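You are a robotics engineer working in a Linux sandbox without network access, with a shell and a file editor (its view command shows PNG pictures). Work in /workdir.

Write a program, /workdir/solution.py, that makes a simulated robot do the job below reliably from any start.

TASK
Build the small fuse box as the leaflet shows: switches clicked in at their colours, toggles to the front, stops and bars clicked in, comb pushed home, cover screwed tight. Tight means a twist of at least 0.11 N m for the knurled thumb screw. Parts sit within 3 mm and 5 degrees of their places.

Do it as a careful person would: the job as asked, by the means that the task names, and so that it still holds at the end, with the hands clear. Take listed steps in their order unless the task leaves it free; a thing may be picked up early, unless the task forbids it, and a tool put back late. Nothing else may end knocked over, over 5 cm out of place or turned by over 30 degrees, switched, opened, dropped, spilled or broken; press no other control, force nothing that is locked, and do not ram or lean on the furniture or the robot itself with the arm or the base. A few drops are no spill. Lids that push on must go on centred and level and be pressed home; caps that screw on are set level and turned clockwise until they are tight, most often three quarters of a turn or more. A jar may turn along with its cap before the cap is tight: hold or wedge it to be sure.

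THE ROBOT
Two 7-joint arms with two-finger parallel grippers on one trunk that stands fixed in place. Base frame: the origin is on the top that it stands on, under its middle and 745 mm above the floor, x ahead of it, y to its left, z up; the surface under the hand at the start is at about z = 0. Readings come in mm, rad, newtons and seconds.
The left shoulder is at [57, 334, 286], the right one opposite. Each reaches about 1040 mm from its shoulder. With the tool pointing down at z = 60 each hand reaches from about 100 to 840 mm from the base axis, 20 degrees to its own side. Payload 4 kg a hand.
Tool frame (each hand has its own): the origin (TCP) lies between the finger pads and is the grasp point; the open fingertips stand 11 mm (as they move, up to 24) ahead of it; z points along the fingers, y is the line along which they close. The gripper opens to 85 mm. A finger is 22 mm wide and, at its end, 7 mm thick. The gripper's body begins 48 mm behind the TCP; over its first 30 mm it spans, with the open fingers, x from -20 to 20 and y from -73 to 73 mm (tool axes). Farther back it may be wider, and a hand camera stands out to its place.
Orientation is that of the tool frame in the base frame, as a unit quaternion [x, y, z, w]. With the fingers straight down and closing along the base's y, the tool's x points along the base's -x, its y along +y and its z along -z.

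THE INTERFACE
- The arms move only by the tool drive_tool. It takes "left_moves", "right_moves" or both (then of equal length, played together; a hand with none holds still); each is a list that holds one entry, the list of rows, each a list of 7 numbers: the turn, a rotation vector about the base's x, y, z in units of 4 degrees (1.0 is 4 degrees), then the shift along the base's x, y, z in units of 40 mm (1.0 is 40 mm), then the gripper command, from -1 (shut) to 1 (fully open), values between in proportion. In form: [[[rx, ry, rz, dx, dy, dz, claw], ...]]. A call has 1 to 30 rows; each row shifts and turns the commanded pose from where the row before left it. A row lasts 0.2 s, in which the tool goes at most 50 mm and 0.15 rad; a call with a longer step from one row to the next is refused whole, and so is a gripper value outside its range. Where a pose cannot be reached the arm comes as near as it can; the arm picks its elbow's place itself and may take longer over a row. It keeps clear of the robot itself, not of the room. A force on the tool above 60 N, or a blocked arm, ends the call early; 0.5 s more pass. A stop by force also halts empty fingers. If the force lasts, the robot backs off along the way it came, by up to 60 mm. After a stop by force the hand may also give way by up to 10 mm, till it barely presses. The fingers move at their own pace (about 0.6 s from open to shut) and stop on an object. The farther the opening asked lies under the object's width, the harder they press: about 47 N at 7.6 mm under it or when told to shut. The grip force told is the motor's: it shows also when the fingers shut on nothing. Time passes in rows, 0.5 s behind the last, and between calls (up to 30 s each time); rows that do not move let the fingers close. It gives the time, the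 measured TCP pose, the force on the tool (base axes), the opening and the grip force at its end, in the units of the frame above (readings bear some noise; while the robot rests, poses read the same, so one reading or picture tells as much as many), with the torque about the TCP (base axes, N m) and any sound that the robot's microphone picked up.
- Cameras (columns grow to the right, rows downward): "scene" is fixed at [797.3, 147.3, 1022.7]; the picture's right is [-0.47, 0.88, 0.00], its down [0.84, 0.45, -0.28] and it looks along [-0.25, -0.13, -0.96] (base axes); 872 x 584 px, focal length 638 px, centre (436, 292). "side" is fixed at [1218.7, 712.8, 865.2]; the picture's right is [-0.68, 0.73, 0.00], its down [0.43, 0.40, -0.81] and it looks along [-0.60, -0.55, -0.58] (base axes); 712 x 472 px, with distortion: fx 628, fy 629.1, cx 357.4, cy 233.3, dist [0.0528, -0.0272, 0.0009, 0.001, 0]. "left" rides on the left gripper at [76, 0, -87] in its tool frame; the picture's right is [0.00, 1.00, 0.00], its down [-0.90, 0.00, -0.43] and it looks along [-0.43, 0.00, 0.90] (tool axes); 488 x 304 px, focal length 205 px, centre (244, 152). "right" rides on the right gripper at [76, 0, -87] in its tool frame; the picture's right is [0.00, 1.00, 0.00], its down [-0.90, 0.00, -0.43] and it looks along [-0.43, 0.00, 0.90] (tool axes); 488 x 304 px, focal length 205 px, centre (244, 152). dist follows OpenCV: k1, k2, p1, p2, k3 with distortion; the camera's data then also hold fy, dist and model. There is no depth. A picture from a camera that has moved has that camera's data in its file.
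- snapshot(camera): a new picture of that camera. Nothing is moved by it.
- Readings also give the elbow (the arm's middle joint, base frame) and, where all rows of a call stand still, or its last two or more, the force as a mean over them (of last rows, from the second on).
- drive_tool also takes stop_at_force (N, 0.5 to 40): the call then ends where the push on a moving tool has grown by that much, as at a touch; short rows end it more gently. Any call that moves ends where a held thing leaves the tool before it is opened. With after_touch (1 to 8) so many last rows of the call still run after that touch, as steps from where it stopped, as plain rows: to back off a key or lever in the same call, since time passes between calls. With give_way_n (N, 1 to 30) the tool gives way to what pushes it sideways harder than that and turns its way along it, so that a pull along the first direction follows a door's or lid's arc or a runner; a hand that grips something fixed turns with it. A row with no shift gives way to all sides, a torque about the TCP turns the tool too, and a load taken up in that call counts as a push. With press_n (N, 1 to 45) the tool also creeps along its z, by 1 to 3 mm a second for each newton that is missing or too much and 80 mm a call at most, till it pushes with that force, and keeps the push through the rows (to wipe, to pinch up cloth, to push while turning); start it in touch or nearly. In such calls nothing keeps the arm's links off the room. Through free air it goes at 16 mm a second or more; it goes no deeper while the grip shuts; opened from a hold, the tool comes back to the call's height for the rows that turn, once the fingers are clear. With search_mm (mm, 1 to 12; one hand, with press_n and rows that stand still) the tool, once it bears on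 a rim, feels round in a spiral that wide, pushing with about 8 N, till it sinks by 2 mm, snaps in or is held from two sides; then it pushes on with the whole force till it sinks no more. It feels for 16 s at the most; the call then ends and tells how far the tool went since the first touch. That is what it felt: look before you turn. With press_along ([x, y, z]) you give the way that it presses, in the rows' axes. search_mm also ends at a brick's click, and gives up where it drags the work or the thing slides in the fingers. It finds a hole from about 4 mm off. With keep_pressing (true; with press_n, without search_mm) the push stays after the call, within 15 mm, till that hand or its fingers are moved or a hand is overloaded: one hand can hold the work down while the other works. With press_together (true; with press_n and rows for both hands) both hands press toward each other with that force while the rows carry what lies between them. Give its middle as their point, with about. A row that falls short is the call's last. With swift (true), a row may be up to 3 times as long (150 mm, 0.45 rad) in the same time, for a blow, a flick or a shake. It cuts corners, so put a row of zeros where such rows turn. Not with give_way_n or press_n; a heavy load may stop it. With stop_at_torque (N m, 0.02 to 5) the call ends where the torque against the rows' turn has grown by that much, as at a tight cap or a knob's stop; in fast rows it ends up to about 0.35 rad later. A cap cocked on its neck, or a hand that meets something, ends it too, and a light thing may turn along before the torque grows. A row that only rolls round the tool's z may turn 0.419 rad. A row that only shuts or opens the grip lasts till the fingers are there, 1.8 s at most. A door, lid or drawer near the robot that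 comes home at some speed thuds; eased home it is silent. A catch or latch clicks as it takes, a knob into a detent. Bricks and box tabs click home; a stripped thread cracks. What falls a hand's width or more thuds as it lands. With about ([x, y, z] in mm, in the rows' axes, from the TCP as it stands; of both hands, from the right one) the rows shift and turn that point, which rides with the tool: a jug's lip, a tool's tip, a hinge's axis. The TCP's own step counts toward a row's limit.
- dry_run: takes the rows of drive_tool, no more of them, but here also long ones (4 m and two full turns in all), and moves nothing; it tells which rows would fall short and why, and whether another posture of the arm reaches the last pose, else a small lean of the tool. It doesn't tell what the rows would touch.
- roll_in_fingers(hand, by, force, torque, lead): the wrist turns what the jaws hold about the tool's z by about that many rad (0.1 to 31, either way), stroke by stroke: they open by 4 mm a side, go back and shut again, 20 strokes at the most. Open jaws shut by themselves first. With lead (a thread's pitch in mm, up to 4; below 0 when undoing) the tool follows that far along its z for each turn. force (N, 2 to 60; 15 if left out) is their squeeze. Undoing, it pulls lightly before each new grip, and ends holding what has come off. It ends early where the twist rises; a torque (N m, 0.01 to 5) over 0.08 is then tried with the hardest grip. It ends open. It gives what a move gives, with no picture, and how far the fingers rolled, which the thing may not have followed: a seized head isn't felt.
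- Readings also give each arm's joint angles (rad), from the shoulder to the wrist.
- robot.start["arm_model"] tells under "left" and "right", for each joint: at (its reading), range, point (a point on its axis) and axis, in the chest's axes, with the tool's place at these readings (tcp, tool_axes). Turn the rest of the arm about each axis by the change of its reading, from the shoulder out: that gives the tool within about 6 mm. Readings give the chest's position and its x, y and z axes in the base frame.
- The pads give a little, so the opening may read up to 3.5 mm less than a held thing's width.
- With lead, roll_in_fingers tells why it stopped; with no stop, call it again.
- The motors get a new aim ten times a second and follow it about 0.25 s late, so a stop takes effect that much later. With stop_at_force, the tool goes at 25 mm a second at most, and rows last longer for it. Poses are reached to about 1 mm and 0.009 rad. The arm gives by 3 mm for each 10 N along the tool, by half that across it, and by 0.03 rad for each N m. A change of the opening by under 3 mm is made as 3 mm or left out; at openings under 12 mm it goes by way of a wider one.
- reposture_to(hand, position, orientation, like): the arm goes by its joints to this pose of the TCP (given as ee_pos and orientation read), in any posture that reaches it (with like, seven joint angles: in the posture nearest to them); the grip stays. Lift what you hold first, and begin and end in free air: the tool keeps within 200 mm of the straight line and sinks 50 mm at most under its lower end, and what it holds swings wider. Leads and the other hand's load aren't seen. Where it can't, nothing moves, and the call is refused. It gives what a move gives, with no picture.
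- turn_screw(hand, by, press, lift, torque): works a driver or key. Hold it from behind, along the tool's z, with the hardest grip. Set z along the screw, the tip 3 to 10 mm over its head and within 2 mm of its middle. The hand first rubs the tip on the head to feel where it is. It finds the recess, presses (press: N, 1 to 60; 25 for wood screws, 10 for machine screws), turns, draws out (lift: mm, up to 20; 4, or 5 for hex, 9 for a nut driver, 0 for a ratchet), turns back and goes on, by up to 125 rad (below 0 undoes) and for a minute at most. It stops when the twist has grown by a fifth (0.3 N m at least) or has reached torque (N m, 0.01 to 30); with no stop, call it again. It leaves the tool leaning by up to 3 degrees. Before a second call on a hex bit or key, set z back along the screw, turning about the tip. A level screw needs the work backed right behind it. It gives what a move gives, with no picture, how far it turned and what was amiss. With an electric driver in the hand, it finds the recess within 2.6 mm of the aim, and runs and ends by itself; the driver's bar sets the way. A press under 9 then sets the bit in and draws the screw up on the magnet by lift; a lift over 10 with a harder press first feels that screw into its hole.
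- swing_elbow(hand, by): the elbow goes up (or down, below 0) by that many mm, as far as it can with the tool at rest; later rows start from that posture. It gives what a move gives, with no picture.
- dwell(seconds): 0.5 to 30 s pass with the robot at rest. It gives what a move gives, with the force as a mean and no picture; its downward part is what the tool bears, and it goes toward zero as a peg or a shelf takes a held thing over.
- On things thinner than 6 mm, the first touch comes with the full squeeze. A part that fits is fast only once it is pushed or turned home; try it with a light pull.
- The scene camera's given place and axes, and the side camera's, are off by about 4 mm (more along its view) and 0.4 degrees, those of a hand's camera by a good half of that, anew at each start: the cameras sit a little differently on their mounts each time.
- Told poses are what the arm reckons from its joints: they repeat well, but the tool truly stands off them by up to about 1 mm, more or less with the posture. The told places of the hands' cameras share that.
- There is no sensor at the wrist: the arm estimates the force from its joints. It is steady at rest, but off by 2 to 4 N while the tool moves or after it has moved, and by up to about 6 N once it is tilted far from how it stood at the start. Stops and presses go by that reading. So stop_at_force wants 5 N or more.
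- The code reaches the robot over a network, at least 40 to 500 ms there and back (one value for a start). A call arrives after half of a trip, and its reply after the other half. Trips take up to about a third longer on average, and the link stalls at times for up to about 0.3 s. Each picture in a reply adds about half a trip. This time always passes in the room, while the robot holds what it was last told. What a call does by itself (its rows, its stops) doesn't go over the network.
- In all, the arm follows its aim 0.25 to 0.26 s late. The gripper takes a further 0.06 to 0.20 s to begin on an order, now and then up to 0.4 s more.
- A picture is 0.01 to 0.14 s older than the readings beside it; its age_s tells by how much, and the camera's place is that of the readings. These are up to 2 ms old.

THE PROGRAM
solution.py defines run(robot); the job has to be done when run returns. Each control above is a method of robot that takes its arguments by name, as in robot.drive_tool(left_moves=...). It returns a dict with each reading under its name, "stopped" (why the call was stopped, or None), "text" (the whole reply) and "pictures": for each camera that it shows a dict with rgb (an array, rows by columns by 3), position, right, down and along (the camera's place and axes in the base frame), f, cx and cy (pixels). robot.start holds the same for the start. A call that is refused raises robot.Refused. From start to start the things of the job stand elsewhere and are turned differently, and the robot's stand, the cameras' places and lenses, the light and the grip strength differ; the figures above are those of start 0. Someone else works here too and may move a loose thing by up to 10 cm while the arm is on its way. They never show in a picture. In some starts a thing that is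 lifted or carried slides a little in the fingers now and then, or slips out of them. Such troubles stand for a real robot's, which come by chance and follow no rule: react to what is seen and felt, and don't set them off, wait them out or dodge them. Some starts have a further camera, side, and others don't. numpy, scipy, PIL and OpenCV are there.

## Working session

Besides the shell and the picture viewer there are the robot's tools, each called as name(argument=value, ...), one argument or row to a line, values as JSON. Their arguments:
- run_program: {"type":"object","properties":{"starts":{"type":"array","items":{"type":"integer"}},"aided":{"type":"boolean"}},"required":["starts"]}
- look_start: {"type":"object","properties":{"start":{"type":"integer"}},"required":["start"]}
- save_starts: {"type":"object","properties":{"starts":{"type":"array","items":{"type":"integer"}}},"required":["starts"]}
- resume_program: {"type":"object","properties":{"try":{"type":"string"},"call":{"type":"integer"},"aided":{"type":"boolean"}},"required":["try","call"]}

Start 0 reads:
clock: 0.0
left_ee_pos: [461.2, 287.4, 276.0]
left_orientation: [-0.001, 1.0, 0.001, 0.0]
left_wrist_force: [0.0, 0.0, 0.0]
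left_ft_torque: [0.0, 0.0, 0.0]
left_grip_width: 85.2
left_finger_force: 0.0
left_joint angles: [-0.698, 0.543, -1.257, 1.632, 0.529, 1.358, 2.508]
left_elbow: [215.9, 474.2, 649.1]
right_ee_pos: [450.0, -95.3, 301.1]
right_orientation: [0.0, 1.0, 0.0, 0.001]
right_wrist_force: [0.0, 0.0, 0.0]
right_ft_torque: [0.0, 0.0, 0.0]
right_grip_width: 85.2
right_finger_force: 0.0
right_joint angles: [0.168, 0.417, -0.567, 1.417, 0.225, 1.368, 2.402]
right_elbow: [226.0, -308.0, 672.1]
chest position: [-0.1, 0.0, 285.7]
chest axes: [[1.0, 0.0, 0.0], [0.0, 1.0, 0.0], [0.0, 0.0, 1.0]]
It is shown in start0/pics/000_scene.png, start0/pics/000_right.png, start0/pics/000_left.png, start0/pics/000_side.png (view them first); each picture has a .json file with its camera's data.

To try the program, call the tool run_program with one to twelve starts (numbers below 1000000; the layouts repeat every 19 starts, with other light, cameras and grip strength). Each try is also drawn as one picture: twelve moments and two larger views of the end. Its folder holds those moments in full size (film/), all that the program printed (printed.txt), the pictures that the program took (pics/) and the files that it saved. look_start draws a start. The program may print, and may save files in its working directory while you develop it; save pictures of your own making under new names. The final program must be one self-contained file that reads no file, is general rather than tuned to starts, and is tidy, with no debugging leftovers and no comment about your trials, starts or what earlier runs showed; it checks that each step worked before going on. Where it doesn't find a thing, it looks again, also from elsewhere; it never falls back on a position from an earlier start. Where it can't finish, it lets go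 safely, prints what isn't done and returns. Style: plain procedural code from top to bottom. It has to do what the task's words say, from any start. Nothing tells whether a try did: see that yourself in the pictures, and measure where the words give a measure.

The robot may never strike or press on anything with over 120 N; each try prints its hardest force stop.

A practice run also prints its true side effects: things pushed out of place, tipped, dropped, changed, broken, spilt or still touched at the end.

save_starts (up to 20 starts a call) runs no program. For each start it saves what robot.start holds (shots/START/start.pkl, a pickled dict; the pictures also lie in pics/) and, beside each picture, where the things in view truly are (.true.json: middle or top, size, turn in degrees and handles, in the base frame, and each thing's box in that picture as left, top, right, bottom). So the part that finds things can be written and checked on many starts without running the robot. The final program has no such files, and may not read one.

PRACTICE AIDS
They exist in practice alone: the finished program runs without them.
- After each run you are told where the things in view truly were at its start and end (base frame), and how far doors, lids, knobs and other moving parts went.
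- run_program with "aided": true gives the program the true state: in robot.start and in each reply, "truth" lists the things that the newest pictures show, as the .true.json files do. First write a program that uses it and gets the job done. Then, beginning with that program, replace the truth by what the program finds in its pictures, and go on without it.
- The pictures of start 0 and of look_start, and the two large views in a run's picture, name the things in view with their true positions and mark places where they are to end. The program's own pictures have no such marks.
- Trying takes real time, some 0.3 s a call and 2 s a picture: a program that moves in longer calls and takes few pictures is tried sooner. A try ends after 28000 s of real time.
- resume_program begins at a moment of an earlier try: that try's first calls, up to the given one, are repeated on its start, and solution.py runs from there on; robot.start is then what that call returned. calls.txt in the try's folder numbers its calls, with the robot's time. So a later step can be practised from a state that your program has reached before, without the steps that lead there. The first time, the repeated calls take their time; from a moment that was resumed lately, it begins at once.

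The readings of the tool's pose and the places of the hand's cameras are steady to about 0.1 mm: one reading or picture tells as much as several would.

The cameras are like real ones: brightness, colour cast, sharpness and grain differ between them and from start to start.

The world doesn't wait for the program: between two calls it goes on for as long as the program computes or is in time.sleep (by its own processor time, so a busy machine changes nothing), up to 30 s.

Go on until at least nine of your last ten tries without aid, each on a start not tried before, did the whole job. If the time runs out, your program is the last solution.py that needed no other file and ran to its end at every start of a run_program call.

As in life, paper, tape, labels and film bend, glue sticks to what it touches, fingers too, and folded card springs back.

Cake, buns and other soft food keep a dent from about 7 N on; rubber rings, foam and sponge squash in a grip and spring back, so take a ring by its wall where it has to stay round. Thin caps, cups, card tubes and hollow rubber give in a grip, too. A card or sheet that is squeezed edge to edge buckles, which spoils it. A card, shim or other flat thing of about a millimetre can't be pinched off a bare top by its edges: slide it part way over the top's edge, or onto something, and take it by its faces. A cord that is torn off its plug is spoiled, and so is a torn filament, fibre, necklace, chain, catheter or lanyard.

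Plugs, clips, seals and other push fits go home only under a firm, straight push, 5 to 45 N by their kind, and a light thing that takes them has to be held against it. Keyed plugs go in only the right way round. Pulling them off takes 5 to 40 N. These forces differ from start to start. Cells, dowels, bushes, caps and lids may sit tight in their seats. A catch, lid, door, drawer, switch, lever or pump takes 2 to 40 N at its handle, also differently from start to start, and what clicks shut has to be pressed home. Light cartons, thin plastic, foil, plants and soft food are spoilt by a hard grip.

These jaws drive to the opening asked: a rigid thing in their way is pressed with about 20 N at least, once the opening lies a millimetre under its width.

```bash
cd /workdir && ls -laR . | head -60 && cat start0/pics/*.json | head -150
```

```text
.:
total 16
drwxr-xr-x  4 agent agent 4096 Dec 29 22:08 .
drwxr-xr-x 22 root  root  4096 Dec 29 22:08 ..
drwxr-xr-x  2 agent agent 4096 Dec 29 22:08 pics
drwxr-xr-x  3 agent agent 4096 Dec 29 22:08 start0

./pics:
total 8
drwxr-xr-x 2 agent agent 4096 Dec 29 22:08 .
drwxr-xr-x 4 agent agent 4096 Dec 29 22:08 ..

./start0:
total 12
drwxr-xr-x 3 agent agent 4096 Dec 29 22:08 .
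drwxr-xr-x 4 agent agent 4096 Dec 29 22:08 ..
drwxr-xr-x 2 agent agent 4096 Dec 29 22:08 pics

./start0/pics:
total 1824
drwxr-xr-x 2 agent agent   4096 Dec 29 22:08 .
drwxr-xr-x 3 agent agent   4096 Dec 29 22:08 ..
-rw-r--r-- 1 agent agent    191 Jan  1  1970 000_left.json
-rw-r--r-- 1 agent agent 262566 Jan  1  1970 000_left.png
-rw-r--r-- 1 agent agent    193 Jan  1  1970 000_right.json
-rw-r--r-- 1 agent agent 227046 Jan  1  1970 000_right.png
-rw-r--r-- 1 agent agent    195 Jan  1  1970 000_scene.json
-rw-r--r-- 1 agent agent 836174 Jan  1  1970 000_scene.png
-rw-r--r-- 1 agent agent    273 Jan  1  1970 000_side.json
-rw-r--r-- 1 agent agent 504837 Jan  1  1970 000_side.png
{"position": [385.8, 287.9, 363.8], "right": [-0.0019, 1.0, 0.0017], "down": [0.9022, 0.001, 0.4314], "along": [0.4314, 0.0024, -0.9022], "f": 204.7, "cx": 244.0, "cy": 152.0, "age_s": 0.095}{"position": [373.6, -95.9, 388.6], "right": [-0.0004, 1.0, 0.0011], "down": [0.9015, -0.0001, 0.4328], "along": [0.4328, 0.0012, -0.9015], "f": 204.7, "cx": 244.0, "cy": 152.0, "age_s": 0.125}{"position": [797.3, 147.3, 1022.7], "right": [-0.4734, 0.8809, 0.0], "down": [0.845, 0.4541, -0.2825], "along": [-0.2488, -0.1337, -0.9593], "f": 638.2, "cx": 436.0, "cy": 292.0, "age_s": 0.118}{"position": [1218.7, 712.8, 865.2], "right": [-0.6788, 0.7343, 0.0], "down": [0.4281, 0.3957, -0.8125], "along": [-0.5967, -0.5515, -0.5829], "f": 628.0, "cx": 357.4, "cy": 233.3, "fy": 629.1, "dist": [0.0528, -0.0272, 0.0009, 0.001, 0], "model": "radial", "age_s": 0.103}
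```

View /workdir/start0/pics/000_scene.png

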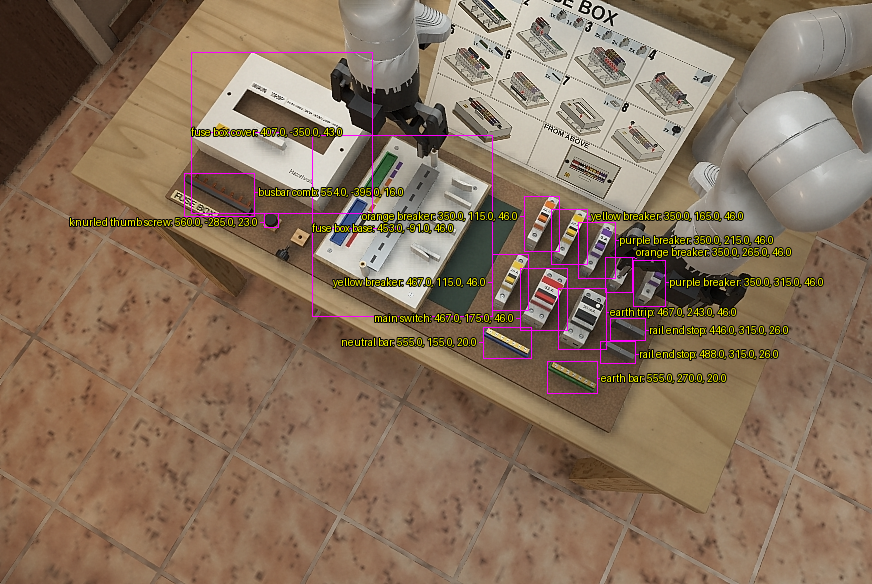

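View /workdir/start0/pics/000_right.png

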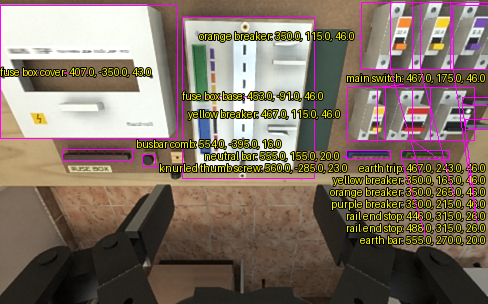

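View /workdir/start0/pics/000_left.png

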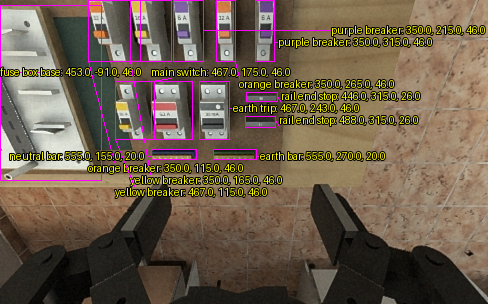

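View /workdir/start0/pics/000_side.png

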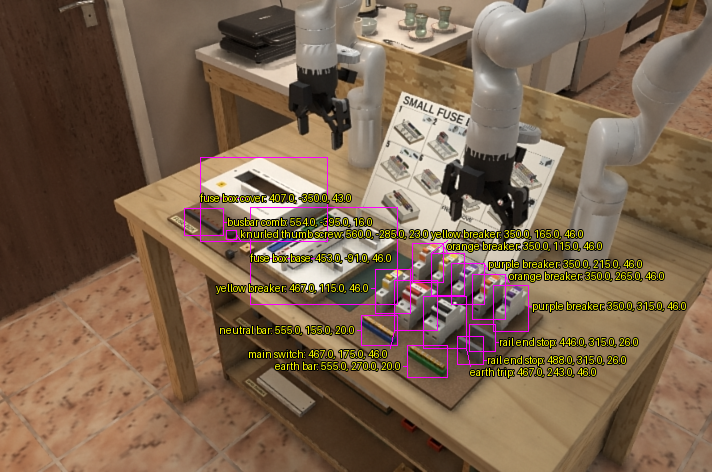

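save_starts(
  starts=[0,1,2,3,4,5,6,7,8,9,10,11,12,13,14,15,16,17,18],
)

```text
shots/0: start.pkl, pics/000_scene.true.json, pics/000_right.true.json, pics/000_left.true.json, pics/000_side.true.json
shots/1: start.pkl, pics/000_scene.true.json, pics/000_right.true.json, pics/000_left.true.json, pics/000_side.true.json
shots/2: start.pkl, pics/000_scene.true.json, pics/000_right.true.json, pics/000_left.true.json, pics/000_side.true.json
shots/3: start.pkl, pics/000_scene.true.json, pics/000_right.true.json, pics/000_left.true.json, pics/000_side.true.json
shots/4: start.pkl, pics/000_scene.true.json, pics/000_right.true.json, pics/000_left.true.json, pics/000_side.true.json
shots/5: start.pkl, pics/000_scene.true.json, pics/000_right.true.json, pics/000_left.true.json, pics/000_side.true.json
shots/6: start.pkl, pics/000_scene.true.json, pics/000_right.true.json, pics/000_left.true.json, pics/000_side.true.json
shots/7: start.pkl, pics/000_scene.true.json, pics/000_right.true.json, pics/000_left.true.json, pics/000_side.true.json
shots/8: start.pkl, pics/000_scene.true.json, pics/000_right.true.json, pics/000_left.true.json, pics/000_side.true.json
shots/9: start.pkl, pics/000_scene.true.json, pics/000_right.true.json, pics/000_left.true.json, pics/000_side.true.json
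shots/10: start.pkl, pics/000_scene.true.json, pics/000_right.true.json, pics/000_left.true.json, pics/000_side.true.json
shots/11: start.pkl, pics/000_scene.true.json, pics/000_right.true.json, pics/000_left.true.json, pics/000_side.true.json
shots/12: start.pkl, pics/000_scene.true.json, pics/000_right.true.json, pics/000_left.true.json, pics/000_side.true.json
shots/13: start.pkl, pics/000_scene.true.json, pics/000_right.true.json, pics/000_left.true.json, pics/000_side.true.json
shots/14: start.pkl, pics/000_scene.true.json, pics/000_right.true.json, pics/000_left.true.json, pics/000_side.true.json
shots/15: start.pkl, pics/000_scene.true.json, pics/000_right.true.json, pics/000_left.true.json, pics/000_side.true.json
shots/16: start.pkl, pics/000_scene.true.json, pics/000_right.true.json, pics/000_left.true.json, pics/000_side.true.json
shots/17: start.pkl, pics/000_scene.true.json, pics/000_right.true.json, pics/000_left.true.json, pics/000_side.true.json
shots/18: start.pkl, pics/000_scene.true.json, pics/000_right.true.json, pics/000_left.true.json, pics/000_side.true.json
```

```bash
cd /workdir && ls -R shots | head -40; ls pics | head; nproc; free -g; python3 -c "import cv2, scipy, numpy, sys; print(cv2.__version__, scipy.__version__, numpy.__version__, sys.version)"; pip list 2>/dev/null
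```

```text
shots:
0
1
10
11
12
13
14
15
16
17
18
2
3
4
5
6
7
8
9

shots/0:
pics
start.pkl

shots/0/pics:
000_left.json
000_left.png
000_left.true.json
000_right.json
000_right.png
000_right.true.json
000_scene.json
000_scene.png
000_scene.true.json
000_side.json
000_side.png
000_side.true.json

shots/1:
2
               total        used        free      shared  buff/cache   available
Mem:               3           0           3           0           0           3
Swap:              0           0           0
4.12.0 1.16.1 2.3.5 3.13.15 (main, Aug  5 2026, 12:25:43) [GCC 15.3.0]
```

```bash
cd /workdir && cat shots/0/pics/000_scene.true.json; echo; python3 -c "
import pickle
d=pickle.load(open('shots/0/start.pkl','rb'))
for k,v in d.items():
    if k=='pictures':
        for c,p in v.items(): print(c,{a:(b.shape if hasattr(b,'shape') and b.ndim>1 else b) for a,b in p.items()})
    else: print(k,repr(v))
"
```

```text
{"time_s": 0.0, "things": [{"name": "fuse box base", "centre": [453.0, -91.0, 46.0], "size": [260.0, 198.0, 69.0], "yaw": 179.0, "tilt": 0, "foot_top_z": [11.0, 80.0], "box": [312, 135, 492, 316]}, {"name": "busbar comb", "centre": [554.0, -395.0, 16.0], "size": [132.0, 23.0, 14.0], "yaw": 90.0, "tilt": 0, "foot_top_z": [9.0, 23.0], "box": [184, 173, 254, 216]}, {"name": "fuse box cover", "centre": [407.0, -350.0, 43.0], "size": [250.0, 190.0, 68.0], "yaw": 90.0, "tilt": 0, "foot_top_z": [9.0, 77.0], "box": [191, 52, 372, 213]}, {"name": "main switch", "centre": [467.0, 175.0, 46.0], "size": [36.0, 85.0, 74.0], "yaw": 90.0, "tilt": 0, "foot_top_z": [9.0, 83.0], "box": [520, 268, 567, 330]}, {"name": "earth trip", "centre": [467.0, 243.0, 46.0], "size": [36.0, 85.0, 74.0], "yaw": 90.0, "tilt": 0, "foot_top_z": [9.0, 83.0], "box": [558, 288, 606, 349]}, {"name":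 "orange breaker", "centre": [350.0, 115.0, 46.0], "size": [18.0, 85.0, 74.0], "yaw": 90.0, "tilt": 0, "foot_top_z": [9.0, 83.0], "box": [524, 196, 559, 251]}, {"name": "yellow breaker", "centre": [350.0, 165.0, 46.0], "size": [18.0, 85.0, 74.0], "yaw": 90.0, "tilt": 0, "foot_top_z": [9.0, 83.0], "box": [551, 209, 587, 264]}, {"name": "yellow breaker", "centre": [467.0, 115.0, 46.0], "size": [18.0, 85.0, 74.0], "yaw": 90.0, "tilt": 0, "foot_top_z": [9.0, 83.0], "box": [492, 254, 528, 310]}, {"name": "orange breaker", "centre": [350.0, 265.0, 46.0], "size": [18.0, 85.0, 74.0], "yaw": 90.0, "tilt": 0, "foot_top_z": [9.0, 83.0], "box": [605, 257, 632, 292]}, {"name": "purple breaker", "centre": [350.0, 215.0, 46.0], "size": [18.0, 85.0, 74.0], "yaw": 90.0, "tilt": 0, "foot_top_z": [9.0, 83.0], "box": [578, 222, 615, 278]}, {"name": "purple breaker", "centre": [350.0, 315.0, 46.0], "size": [18.0, 85.0, 74.0], "yaw": 90.0, "tilt": 0, "foot_top_z": [9.0, 83.0], "box": [633, 260, 665, 306]}, {"name": "rail end stop", "centre": [446.0, 315.0, 26.0], "size": [8.0, 48.0, 34.0], "yaw": -180.0, "tilt": 0, "foot_top_z": [9.0, 43.0], "box": [610, 318, 645, 340]}, {"name": "rail end stop", "centre": [488.0, 315.0, 26.0], "size": [8.0, 48.0, 34.0], "yaw": 180.0, "tilt": 0, "foot_top_z": [9.0, 43.0], "box": [600, 341, 635, 363]}, {"name": "neutral bar", "centre": [555.0, 155.0, 20.0], "size": [80.0, 14.0, 22.0], "yaw": 90.0, "tilt": 0, "foot_top_z": [9.0, 31.0], "box": [483, 327, 531, 358]}, {"name": "earth bar", "centre": [555.0, 270.0, 20.0], "size": [80.0, 14.0, 22.0], "yaw": 90.0, "tilt": 0, "foot_top_z": [9.0, 31.0], "box": [547, 361, 597, 393]}, {"name": "knurled thumb screw", "centre": [560.0, -285.0, 23.0], "size": [22.0, 22.0, 26.0], "yaw": 90.0, "tilt": 0, "foot_top_z": [10.0,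 36.0], "box": [264, 213, 278, 227]}]}
stopped None
text 'clock: 0.0\nleft_ee_pos: [461.2, 287.4, 276.0]\nleft_orientation: [-0.001, 1.0, 0.001, 0.0]\nleft_wrist_force: [0.0, 0.0, 0.0]\nleft_ft_torque: [0.0, 0.0, 0.0]\nleft_grip_width: 85.2\nleft_finger_force: 0.0\nleft_joint angles: [-0.698, 0.543, -1.257, 1.632, 0.529, 1.358, 2.508]\nleft_elbow: [215.9, 474.2, 649.1]\nright_ee_pos: [450.0, -95.3, 301.1]\nright_orientation: [0.0, 1.0, 0.0, 0.001]\nright_wrist_force: [0.0, 0.0, 0.0]\nright_ft_torque: [0.0, 0.0, 0.0]\nright_grip_width: 85.2\nright_finger_force: 0.0\nright_joint angles: [0.168, 0.417, -0.567, 1.417, 0.225, 1.368, 2.402]\nright_elbow: [226.0, -308.0, 672.1]\nchest position: [-0.1, 0.0, 285.7]\nchest axes: [[1.0, 0.0, 0.0], [0.0, 1.0, 0.0], [0.0, 0.0, 1.0]]'
clock 0.0
left_ee_pos [461.2, 287.4, 276.0]
left_orientation [-0.001, 1.0, 0.001, 0.0]
left_wrist_force [0.0, 0.0, 0.0]
left_ft_torque [0.0, 0.0, 0.0]
left_grip_width 85.2
left_finger_force 0.0
left_joint angles [-0.698, 0.543, -1.257, 1.632, 0.529, 1.358, 2.508]
left_elbow [215.9, 474.2, 649.1]
right_ee_pos [450.0, -95.3, 301.1]
right_orientation [0.0, 1.0, 0.0, 0.001]
right_wrist_force [0.0, 0.0, 0.0]
right_ft_torque [0.0, 0.0, 0.0]
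right_grip_width 85.2
right_finger_force 0.0
right_joint angles [0.168, 0.417, -0.567, 1.417, 0.225, 1.368, 2.402]
right_elbow [226.0, -308.0, 672.1]
chest position [-0.1, 0.0, 285.7]
chest axes [[1.0, 0.0, 0.0], [0.0, 1.0, 0.0], [0.0, 0.0, 1.0]]
scene {'position': array([ 797.3,  147.3, 1022.7]), 'right': array([-0.4734,  0.8809,  0.    ]), 'down': array([ 0.845 ,  0.4541, -0.2825]), 'along': array([-0.2488, -0.1337, -0.9593]), 'f': 638.2, 'cx': 436.0, 'cy': 292.0, 'age_s': 0.118, 'rgb': (584, 872, 3)}
right {'position': array([373.6, -95.9, 388.6]), 'right': array([-4.0e-04,  1.0e+00,  1.1e-03]), 'down': array([ 9.015e-01, -1.000e-04,  4.328e-01]), 'along': array([ 0.4328,  0.0012, -0.9015]), 'f': 204.7, 'cx': 244.0, 'cy': 152.0, 'age_s': 0.125, 'rgb': (304, 488, 3)}
left {'position': array([385.8, 287.9, 363.8]), 'right': array([-0.0019,  1.    ,  0.0017]), 'down': array([0.9022, 0.001 , 0.4314]), 'along': array([ 0.4314,  0.0024, -0.9022]), 'f': 204.7, 'cx': 244.0, 'cy': 152.0, 'age_s': 0.095, 'rgb': (304, 488, 3)}
side {'position': array([1218.7,  712.8,  865.2]), 'right': array([-0.6788,  0.7343,  0.    ]), 'down': array([ 0.4281,  0.3957, -0.8125]), 'along': array([-0.5967, -0.5515, -0.5829]), 'f': 628.0, 'cx': 357.4, 'cy': 233.3, 'fy': 629.1, 'dist': array([ 0.0528, -0.0272,  0.0009,  0.001 ,  0.    ]), 'model': 'radial', 'age_s': 0.103, 'rgb': (472, 712, 3)}
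arm_model {'left': {'at': [-0.69831, 0.5435, -1.25664, 1.63258, 0.52831, 1.35752, 2.50769], 'range': [[-3.05433, 3.05433], [-2.19911, 2.19911], [-3.05433, 3.05433], [0.03491, 2.53073], [-3.05433, 3.05433], [-2.04204, 2.04204], [-3.05433, 3.05433]], 'point': [[60.0, 330.0, -128.3], [56.5, 334.1, 0.0], [135.8, 408.9, 180.1], [216.4, 474.0, 363.3], [377.9, 348.7, 322.2], [461.3, 287.3, 299.7], [461.2, 287.4, 132.3]], 'axis': [[0.0, 0.0, -1.0], [-0.6429, 0.766, 0.0], [0.3961, 0.3324, 0.856], [0.4249, 0.76, -0.4918], [0.788, -0.5779, -0.2123], [0.5916, 0.8062, 0.0009], [0.0, 0.0011, -1.0]], 'slides': [False, False, False, False, False, False, False], 'tcp': [461.2, 287.6, -9.8], 'tool_axes': [[-1.0, -0.0009, 0.0], [-0.0009, 1.0, 0.0011], [0.0, 0.0011, -1.0]]}, 'right': {'at': [0.1679, 0.41713, -0.56653, 1.41808, 0.22445, 1.36921, 2.40105], 'range': [[-3.05433, 3.05433], [-2.19911, 2.19911], [-3.05433, 3.05433], [0.03491, 2.53073], [-3.05433, 3.05433], [-2.04204, 2.04204], [-3.05433, 3.05433]], 'point': [[60.0, -330.0, -128.3], [60.9, -335.3, 0.0], [146.0, -327.3, 192.4], [226.1, -308.3, 386.1], [373.0, -165.8, 346.0], [449.5, -95.7, 325.0], [449.7, -95.5, 157.5]], 'axis': [[0.0, 0.0, 1.0], [-0.1671, 0.9859, 0.0], [-0.3995, -0.0677, -0.9142], [-0.6247, 0.7499, 0.2175], [-0.7239, -0.6607, 0.1988], [-0.6742, 0.7385, -0.0007], [-0.0015, -0.0005, 1.0]], 'slides': [False, False, False, False, False, False, False], 'tcp': [449.9, -95.4, 15.5], 'tool_axes': [[-1.0, 0.0006, -0.0015], [0.0006, 1.0, 0.0005], [0.0015, 0.0005, -1.0]]}}
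```

View /workdir/shots/0/pics/000_scene.png

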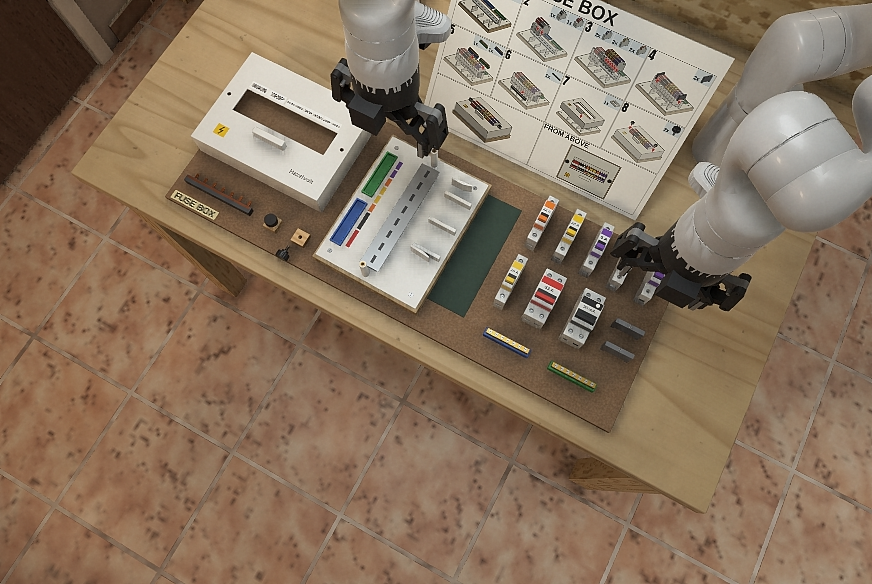

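```bash
cd /workdir && python3 -c "
import json
for s in range(19):
    d=json.load(open(f'shots/{s}/pics/000_scene.true.json'))
    import os
    print('START',s, sorted(f for f in os.listdir(f'shots/{s}/pics') if f.endswith('png')))
    for t in d['things']:
        print('   ',t['name'],t['centre'],t['size'],t['yaw'],t['tilt'],{k:v for k,v in t.items() if k not in('name','centre','size','yaw','tilt','box','foot_top_z')} or '')
" | head -150
python3 -c "
from PIL import Image
for k in range(0,19,4):
    M=Image.new('RGB',(872*2,584*2))
    for i,s in enumerate(range(k,min(k+4,19))):
        M.paste(Image.open(f'/workdir/shots/{s}/pics/000_scene.png').resize((872,584)),((i%2)*872,(i//2)*584))
    M.save(f'/workdir/pics/m{k}.png')
"
```

```text
START 0 ['000_left.png', '000_right.png', '000_scene.png', '000_side.png']
    fuse box base [453.0, -91.0, 46.0] [260.0, 198.0, 69.0] 179.0 0 
    busbar comb [554.0, -395.0, 16.0] [132.0, 23.0, 14.0] 90.0 0 
    fuse box cover [407.0, -350.0, 43.0] [250.0, 190.0, 68.0] 90.0 0 
    main switch [467.0, 175.0, 46.0] [36.0, 85.0, 74.0] 90.0 0 
    earth trip [467.0, 243.0, 46.0] [36.0, 85.0, 74.0] 90.0 0 
    orange breaker [350.0, 115.0, 46.0] [18.0, 85.0, 74.0] 90.0 0 
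    yellow breaker [350.0, 165.0, 46.0] [18.0, 85.0, 74.0] 90.0 0 
    yellow breaker [467.0, 115.0, 46.0] [18.0, 85.0, 74.0] 90.0 0 
    orange breaker [350.0, 265.0, 46.0] [18.0, 85.0, 74.0] 90.0 0 
    purple breaker [350.0, 215.0, 46.0] [18.0, 85.0, 74.0] 90.0 0 
    purple breaker [350.0, 315.0, 46.0] [18.0, 85.0, 74.0] 90.0 0 
    rail end stop [446.0, 315.0, 26.0] [8.0, 48.0, 34.0] -180.0 0 
    rail end stop [488.0, 315.0, 26.0] [8.0, 48.0, 34.0] 180.0 0 
    neutral bar [555.0, 155.0, 20.0] [80.0, 14.0, 22.0] 90.0 0 
    earth bar [555.0, 270.0, 20.0] [80.0, 14.0, 22.0] 90.0 0 
    knurled thumb screw [560.0, -285.0, 23.0] [22.0, 22.0, 26.0] 90.0 0 
START 1 ['000_left.png', '000_right.png', '000_scene.png', '000_side.png']
    fuse box base [455.0, -69.0, 46.0] [260.0, 198.0, 69.0] -178.0 0 
    busbar comb [554.0, -395.0, 16.0] [132.0, 23.0, 14.0] 90.0 0 
    fuse box cover [407.0, -350.0, 43.0] [250.0, 190.0, 68.0] 90.0 0 
    main switch [467.0, 175.0, 46.0] [36.0, 85.0, 74.0] 90.0 0 
    earth trip [467.0, 243.0, 46.0] [36.0, 85.0, 74.0] 90.0 0 
    orange breaker [350.0, 115.0, 46.0] [18.0, 85.0, 74.0] 90.0 0 
    yellow breaker [350.0, 165.0, 46.0] [18.0, 85.0, 74.0] 90.0 0 
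    yellow breaker [467.0, 115.0, 46.0] [18.0, 85.0, 74.0] 90.0 0 
    orange breaker [350.0, 265.0, 46.0] [18.0, 85.0, 74.0] 90.0 0 
    purple breaker [350.0, 215.0, 46.0] [18.0, 85.0, 74.0] 90.0 0 
    purple breaker [350.0, 315.0, 46.0] [18.0, 85.0, 74.0] 90.0 0 
    rail end stop [446.0, 315.0, 26.0] [8.0, 48.0, 34.0] -180.0 0 
    rail end stop [488.0, 315.0, 26.0] [8.0, 48.0, 34.0] -180.0 0 
    neutral bar [555.0, 155.0, 20.0] [80.0, 14.0, 22.0] 90.0 0 
    earth bar [562.0, 261.0, 16.0] [80.0, 14.0, 22.0] 96.0 90 
    knurled thumb screw [560.0, -285.0, 23.0] [22.0, 22.0, 26.0] 90.0 0 
START 2 ['000_left.png', '000_right.png', '000_scene.png', '000_side.png']
    fuse box base [497.0, -12.0, 46.0] [260.0, 198.0, 69.0] 135.0 0 
    busbar comb [813.0, -170.0, 16.0] [132.0, 23.0, 14.0] 135.0 0 
    fuse box cover [677.0, -242.0, 43.0] [250.0, 190.0, 68.0] 135.0 0 
    main switch [348.0, 171.0, 46.0] [36.0, 85.0, 74.0] 135.0 0 
    earth trip [314.0, 226.0, 27.0] [36.0, 85.0, 74.0] 108.0 90 
    orange breaker [308.0, 46.0, 46.0] [18.0, 85.0, 74.0] 135.0 0 
    yellow breaker [272.0, 81.0, 46.0] [18.0, 85.0, 74.0] 135.0 0 
    yellow breaker [390.0, 129.0, 46.0] [18.0, 85.0, 74.0] 135.0 0 
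    orange breaker [201.0, 152.0, 46.0] [18.0, 85.0, 74.0] 135.0 0 
    purple breaker [237.0, 117.0, 46.0] [18.0, 85.0, 74.0] 135.0 0 
    purple breaker [166.0, 187.0, 46.0] [18.0, 85.0, 74.0] 135.0 0 
    rail end stop [234.0, 255.0, 26.0] [8.0, 48.0, 34.0] -135.0 0 
    rail end stop [264.0, 285.0, 26.0] [8.0, 48.0, 34.0] -135.0 0 
    neutral bar [424.0, 219.0, 20.0] [80.0, 14.0, 22.0] 135.0 0 
    earth bar [343.0, 301.0, 20.0] [80.0, 14.0, 22.0] 135.0 0 
    knurled thumb screw [730.0, -101.0, 22.0] [22.0, 22.0, 26.0] -170.0 5 
START 3 ['000_left.png', '000_right.png', '000_scene.png', '000_side.png']
    fuse box base [503.0, -21.0, 46.0] [260.0, 198.0, 69.0] 133.0 0 
    busbar comb [325.0, -318.0, 16.0] [132.0, 23.0, 14.0] 45.0 0 
    fuse box cover [252.0, -182.0, 43.0] [250.0, 190.0, 68.0] 45.0 0 
    main switch [666.0, 147.0, 46.0] [36.0, 85.0, 74.0] 45.0 0 
    earth trip [714.0, 195.0, 46.0] [36.0, 85.0, 74.0] 45.0 0 
    orange breaker [541.0, 187.0, 46.0] [18.0, 85.0, 74.0] 45.0 0 
    yellow breaker [576.0, 223.0, 46.0] [18.0, 85.0, 74.0] 45.0 0 
    yellow breaker [624.0, 105.0, 46.0] [18.0, 85.0, 74.0] 45.0 0 
    orange breaker [647.0, 294.0, 46.0] [18.0, 85.0, 74.0] 45.0 0 
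    purple breaker [612.0, 258.0, 46.0] [18.0, 85.0, 74.0] 45.0 0 
    purple breaker [682.0, 329.0, 46.0] [18.0, 85.0, 74.0] 45.0 0 
    rail end stop [750.0, 261.0, 26.0] [8.0, 48.0, 34.0] 135.0 0 
    rail end stop [780.0, 231.0, 26.0] [8.0, 48.0, 34.0] 135.0 0 
    neutral bar [714.0, 71.0, 20.0] [80.0, 14.0, 22.0] 45.0 0 
    earth bar [814.0, 146.0, 16.0] [80.0, 14.0, 22.0] 78.0 90 
    knurled thumb screw [407.0, -244.0, 23.0] [22.0, 22.0, 26.0] 45.0 0 
START 4 ['000_left.png', '000_right.png', '000_scene.png', '000_side.png']
    fuse box base [506.0, -99.0, 46.0] [260.0, 198.0, 69.0] -98.0 0 
    busbar comb [554.0, -445.0, 16.0] [132.0, 23.0, 14.0] 90.0 0 
    fuse box cover [407.0, -400.0, 43.0] [250.0, 190.0, 68.0] 90.0 0 
    main switch [467.0, 125.0, 46.0] [36.0, 85.0, 74.0] 90.0 0 
    earth trip [555.0, 309.0, 27.0] [36.0, 85.0, 74.0] 77.0 90 
    orange breaker [350.0, 65.0, 46.0] [18.0, 85.0, 74.0] 90.0 0 
    yellow breaker [350.0, 115.0, 46.0] [18.0, 85.0, 74.0] 90.0 0 
    yellow breaker [467.0, 65.0, 46.0] [18.0, 85.0, 74.0] 90.0 0 
    orange breaker [350.0, 215.0, 46.0] [18.0, 85.0, 74.0] 90.0 0 
    purple breaker [350.0, 165.0, 46.0] [18.0, 85.0, 74.0] 90.0 0 
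    purple breaker [350.0, 265.0, 46.0] [18.0, 85.0, 74.0] 90.0 0 
    rail end stop [446.0, 265.0, 26.0] [8.0, 48.0, 34.0] 180.0 0 
    rail end stop [488.0, 265.0, 26.0] [8.0, 48.0, 34.0] 180.0 0 
    neutral bar [555.0, 105.0, 20.0] [80.0, 14.0, 22.0] 90.0 0 
    earth bar [555.0, 220.0, 20.0] [80.0, 14.0, 22.0] 90.0 0 
    knurled thumb screw [526.0, -338.0, 20.0] [22.0, 22.0, 26.0] 92.0 90 
START 5 ['000_left.png', '000_right.png', '000_scene.png', '000_side.png']
    fuse box base [483.0, -2.0, 46.0] [260.0, 198.0, 69.0] 45.0 0 
    busbar comb [325.0, -318.0, 16.0] [132.0, 23.0, 14.0] 45.0 0 
    fuse box cover [252.0, -182.0, 43.0] [250.0, 190.0, 68.0] 45.0 0 
    main switch [666.0, 147.0, 46.0] [36.0, 85.0, 74.0] 45.0 0 
    earth trip [714.0, 195.0, 46.0] [36.0, 85.0, 74.0] 45.0 0 
    orange breaker [541.0, 187.0, 46.0] [18.0, 85.0, 74.0] 45.0 0 
    yellow breaker [576.0, 223.0, 46.0] [18.0, 85.0, 74.0] 45.0 0 
    yellow breaker [624.0, 105.0, 46.0] [18.0, 85.0, 74.0] 45.0 0 
    orange breaker [647.0, 294.0, 46.0] [18.0, 85.0, 74.0] 45.0 0 
    purple breaker [612.0, 258.0, 46.0] [18.0, 85.0, 74.0] 45.0 0 
    purple breaker [682.0, 329.0, 46.0] [18.0, 85.0, 74.0] 45.0 0 
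    rail end stop [750.0, 261.0, 26.0] [8.0, 48.0, 34.0] 135.0 0 
    rail end stop [780.0, 231.0, 26.0] [8.0, 48.0, 34.0] 135.0 0 
    neutral bar [725.0, 59.0, 16.0] [80.0, 14.0, 22.0] -90.0 90 
    earth bar [795.0, 152.0, 20.0] [80.0, 14.0, 22.0] 45.0 0 
    knurled thumb screw [407.0, -244.0, 23.0] [22.0, 22.0, 26.0] 45.0 0 
START 6 ['000_left.png', '000_right.png', '000_scene.png', '000_side.png']
    fuse box base [469.0, 20.0, 46.0] [260.0, 198.0, 69.0] 130.0 0 
    busbar comb [325.0, -318.0, 16.0] [132.0, 23.0, 14.0] 45.0 0 
    fuse box cover [252.0, -182.0, 43.0] [250.0, 190.0, 68.0] 45.0 0 
    main switch [666.0, 147.0, 46.0] [36.0, 85.0, 74.0] 45.0 0 
    earth trip [714.0, 195.0, 46.0] [36.0, 85.0, 74.0] 45.0 0 
    orange breaker [541.0, 187.0, 46.0] [18.0, 85.0, 74.0] 45.0 0 
    yellow breaker [576.0, 223.0, 46.0] [18.0, 85.0, 74.0] 45.0 0 
    yellow breaker [624.0, 105.0, 46.0] [18.0, 85.0, 74.0] 45.0 0 
    orange breaker [647.0, 293.0, 46.0] [18.0, 85.0, 74.0] 45.0 0 
    purple breaker [612.0, 258.0, 46.0] [18.0, 85.0, 74.0] 45.0 0 
    purple breaker [682.0, 329.0, 46.0] [18.0, 85.0, 74.0] 45.0 0 
    rail end stop [750.0, 261.0, 26.0] [8.0, 48.0, 34.0] 135.0 0 
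    rail end stop [780.0, 231.0, 26.0] [8.0, 48.0, 34.0] 135.0 0 
    neutral bar [719.0, 52.0, 16.0] [80.0, 14.0, 22.0] 85.0 90 
    earth bar [795.0, 152.0, 20.0] [80.0, 14.0, 22.0] 45.0 0 
    knurled thumb screw [417.0, -259.0, 22.0] [22.0, 22.0, 26.0] -107.0 0 
START 7 ['000_left.png', '000_right.png', '000_scene.png', '000_side.png']
    fuse box base [521.0, -41.0, 46.0] [260.0, 198.0, 69.0] 131.0 0 
    busbar comb [325.0, -318.0, 16.0] [132.0, 23.0, 14.0] 45.0 0 
    fuse box cover [252.0, -182.0, 43.0] [250.0, 190.0, 68.0] 45.0 0 
    main switch [666.0, 147.0, 46.0] [36.0, 85.0, 74.0] 45.0 0 
    earth trip [714.0, 195.0, 46.0] [36.0, 85.0, 74.0] 45.0 0 
    orange breaker [541.0, 187.0, 46.0] [18.0, 85.0, 74.0] 45.0 0 
    yellow breaker [576.0, 223.0, 46.0] [18.0, 85.0, 74.0] 45.0 0 
    yellow breaker [624.0, 105.0, 46.0] [18.0, 85.0, 74.0] 45.0 0 
    orange breaker [647.0, 294.0, 46.0] [18.0, 85.0, 74.0] 45.0 0 
    purple breaker [612.0, 258.0, 46.0] [18.0, 85.0, 74.0] 45.0 0 
    purple breaker [682.0, 329.0, 46.0] [18.0, 85.0, 74.0] 45.0 0 
    rail end stop [750.0, 261.0, 26.0] [8.0, 48.0, 34.0] 135.0 0 
    rail end stop [780.0, 231.0, 26.0] [8.0, 48.0, 34.0] 135.0 0 
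    neutral bar [714.0, 71.0, 20.0] [80.0, 14.0, 22.0] 45.0 0 
    earth bar [795.0, 152.0, 20.0] [80.0, 14.0, 22.0] 45.0 0 
    knurled thumb screw [407.0, -244.0, 23.0] [22.0, 22.0, 26.0] 45.0 0 
START 8 ['000_left.png', '000_right.png', '000_scene.png', '000_side.png']
    fuse box base [469.0, 77.0, 46.0] [260.0, 198.0, 69.0] -177.0 0 
    busbar comb [554.0, -295.0, 16.0] [132.0, 23.0, 14.0] 90.0 0 
    fuse box cover [407.0, -250.0, 43.0] [250.0, 190.0, 68.0] 90.0 0 
    main switch [467.0, 275.0, 46.0] [36.0, 85.0, 74.0] 90.0 0 
    earth trip [467.0, 343.0, 46.0] [36.0, 85.0, 74.0] 90.0 0 
    orange breaker [350.0, 215.0, 46.0] [18.0, 85.0, 74.0] 90.0 0 
    yellow breaker [350.0, 265.0, 46.0] [18.0, 85.0, 74.0] 90.0 0 
    yellow breaker [467.0, 215.0, 46.0] [18.0, 85.0, 74.0] 90.0 0 
    orange breaker [350.0, 365.0, 46.0] [18.0, 85.0, 74.0] 90.0 0 
    purple breaker [350.0, 315.0, 46.0] [18.0, 85.0, 74.0] 90.0 0 
    purple breaker [350.0, 415.0, 46.0] [18.0, 85.0, 74.0] 90.0 0 
    rail end stop [446.0, 415.0, 26.0] [8.0, 48.0, 34.0] -180.0 0 
    rail end stop [488.0, 415.0, 26.0] [8.0, 48.0, 34.0] 180.0 0 Exception ignored on flushing sys.stdout:
BrokenPipeError: [Errno 32] Broken pipe
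```

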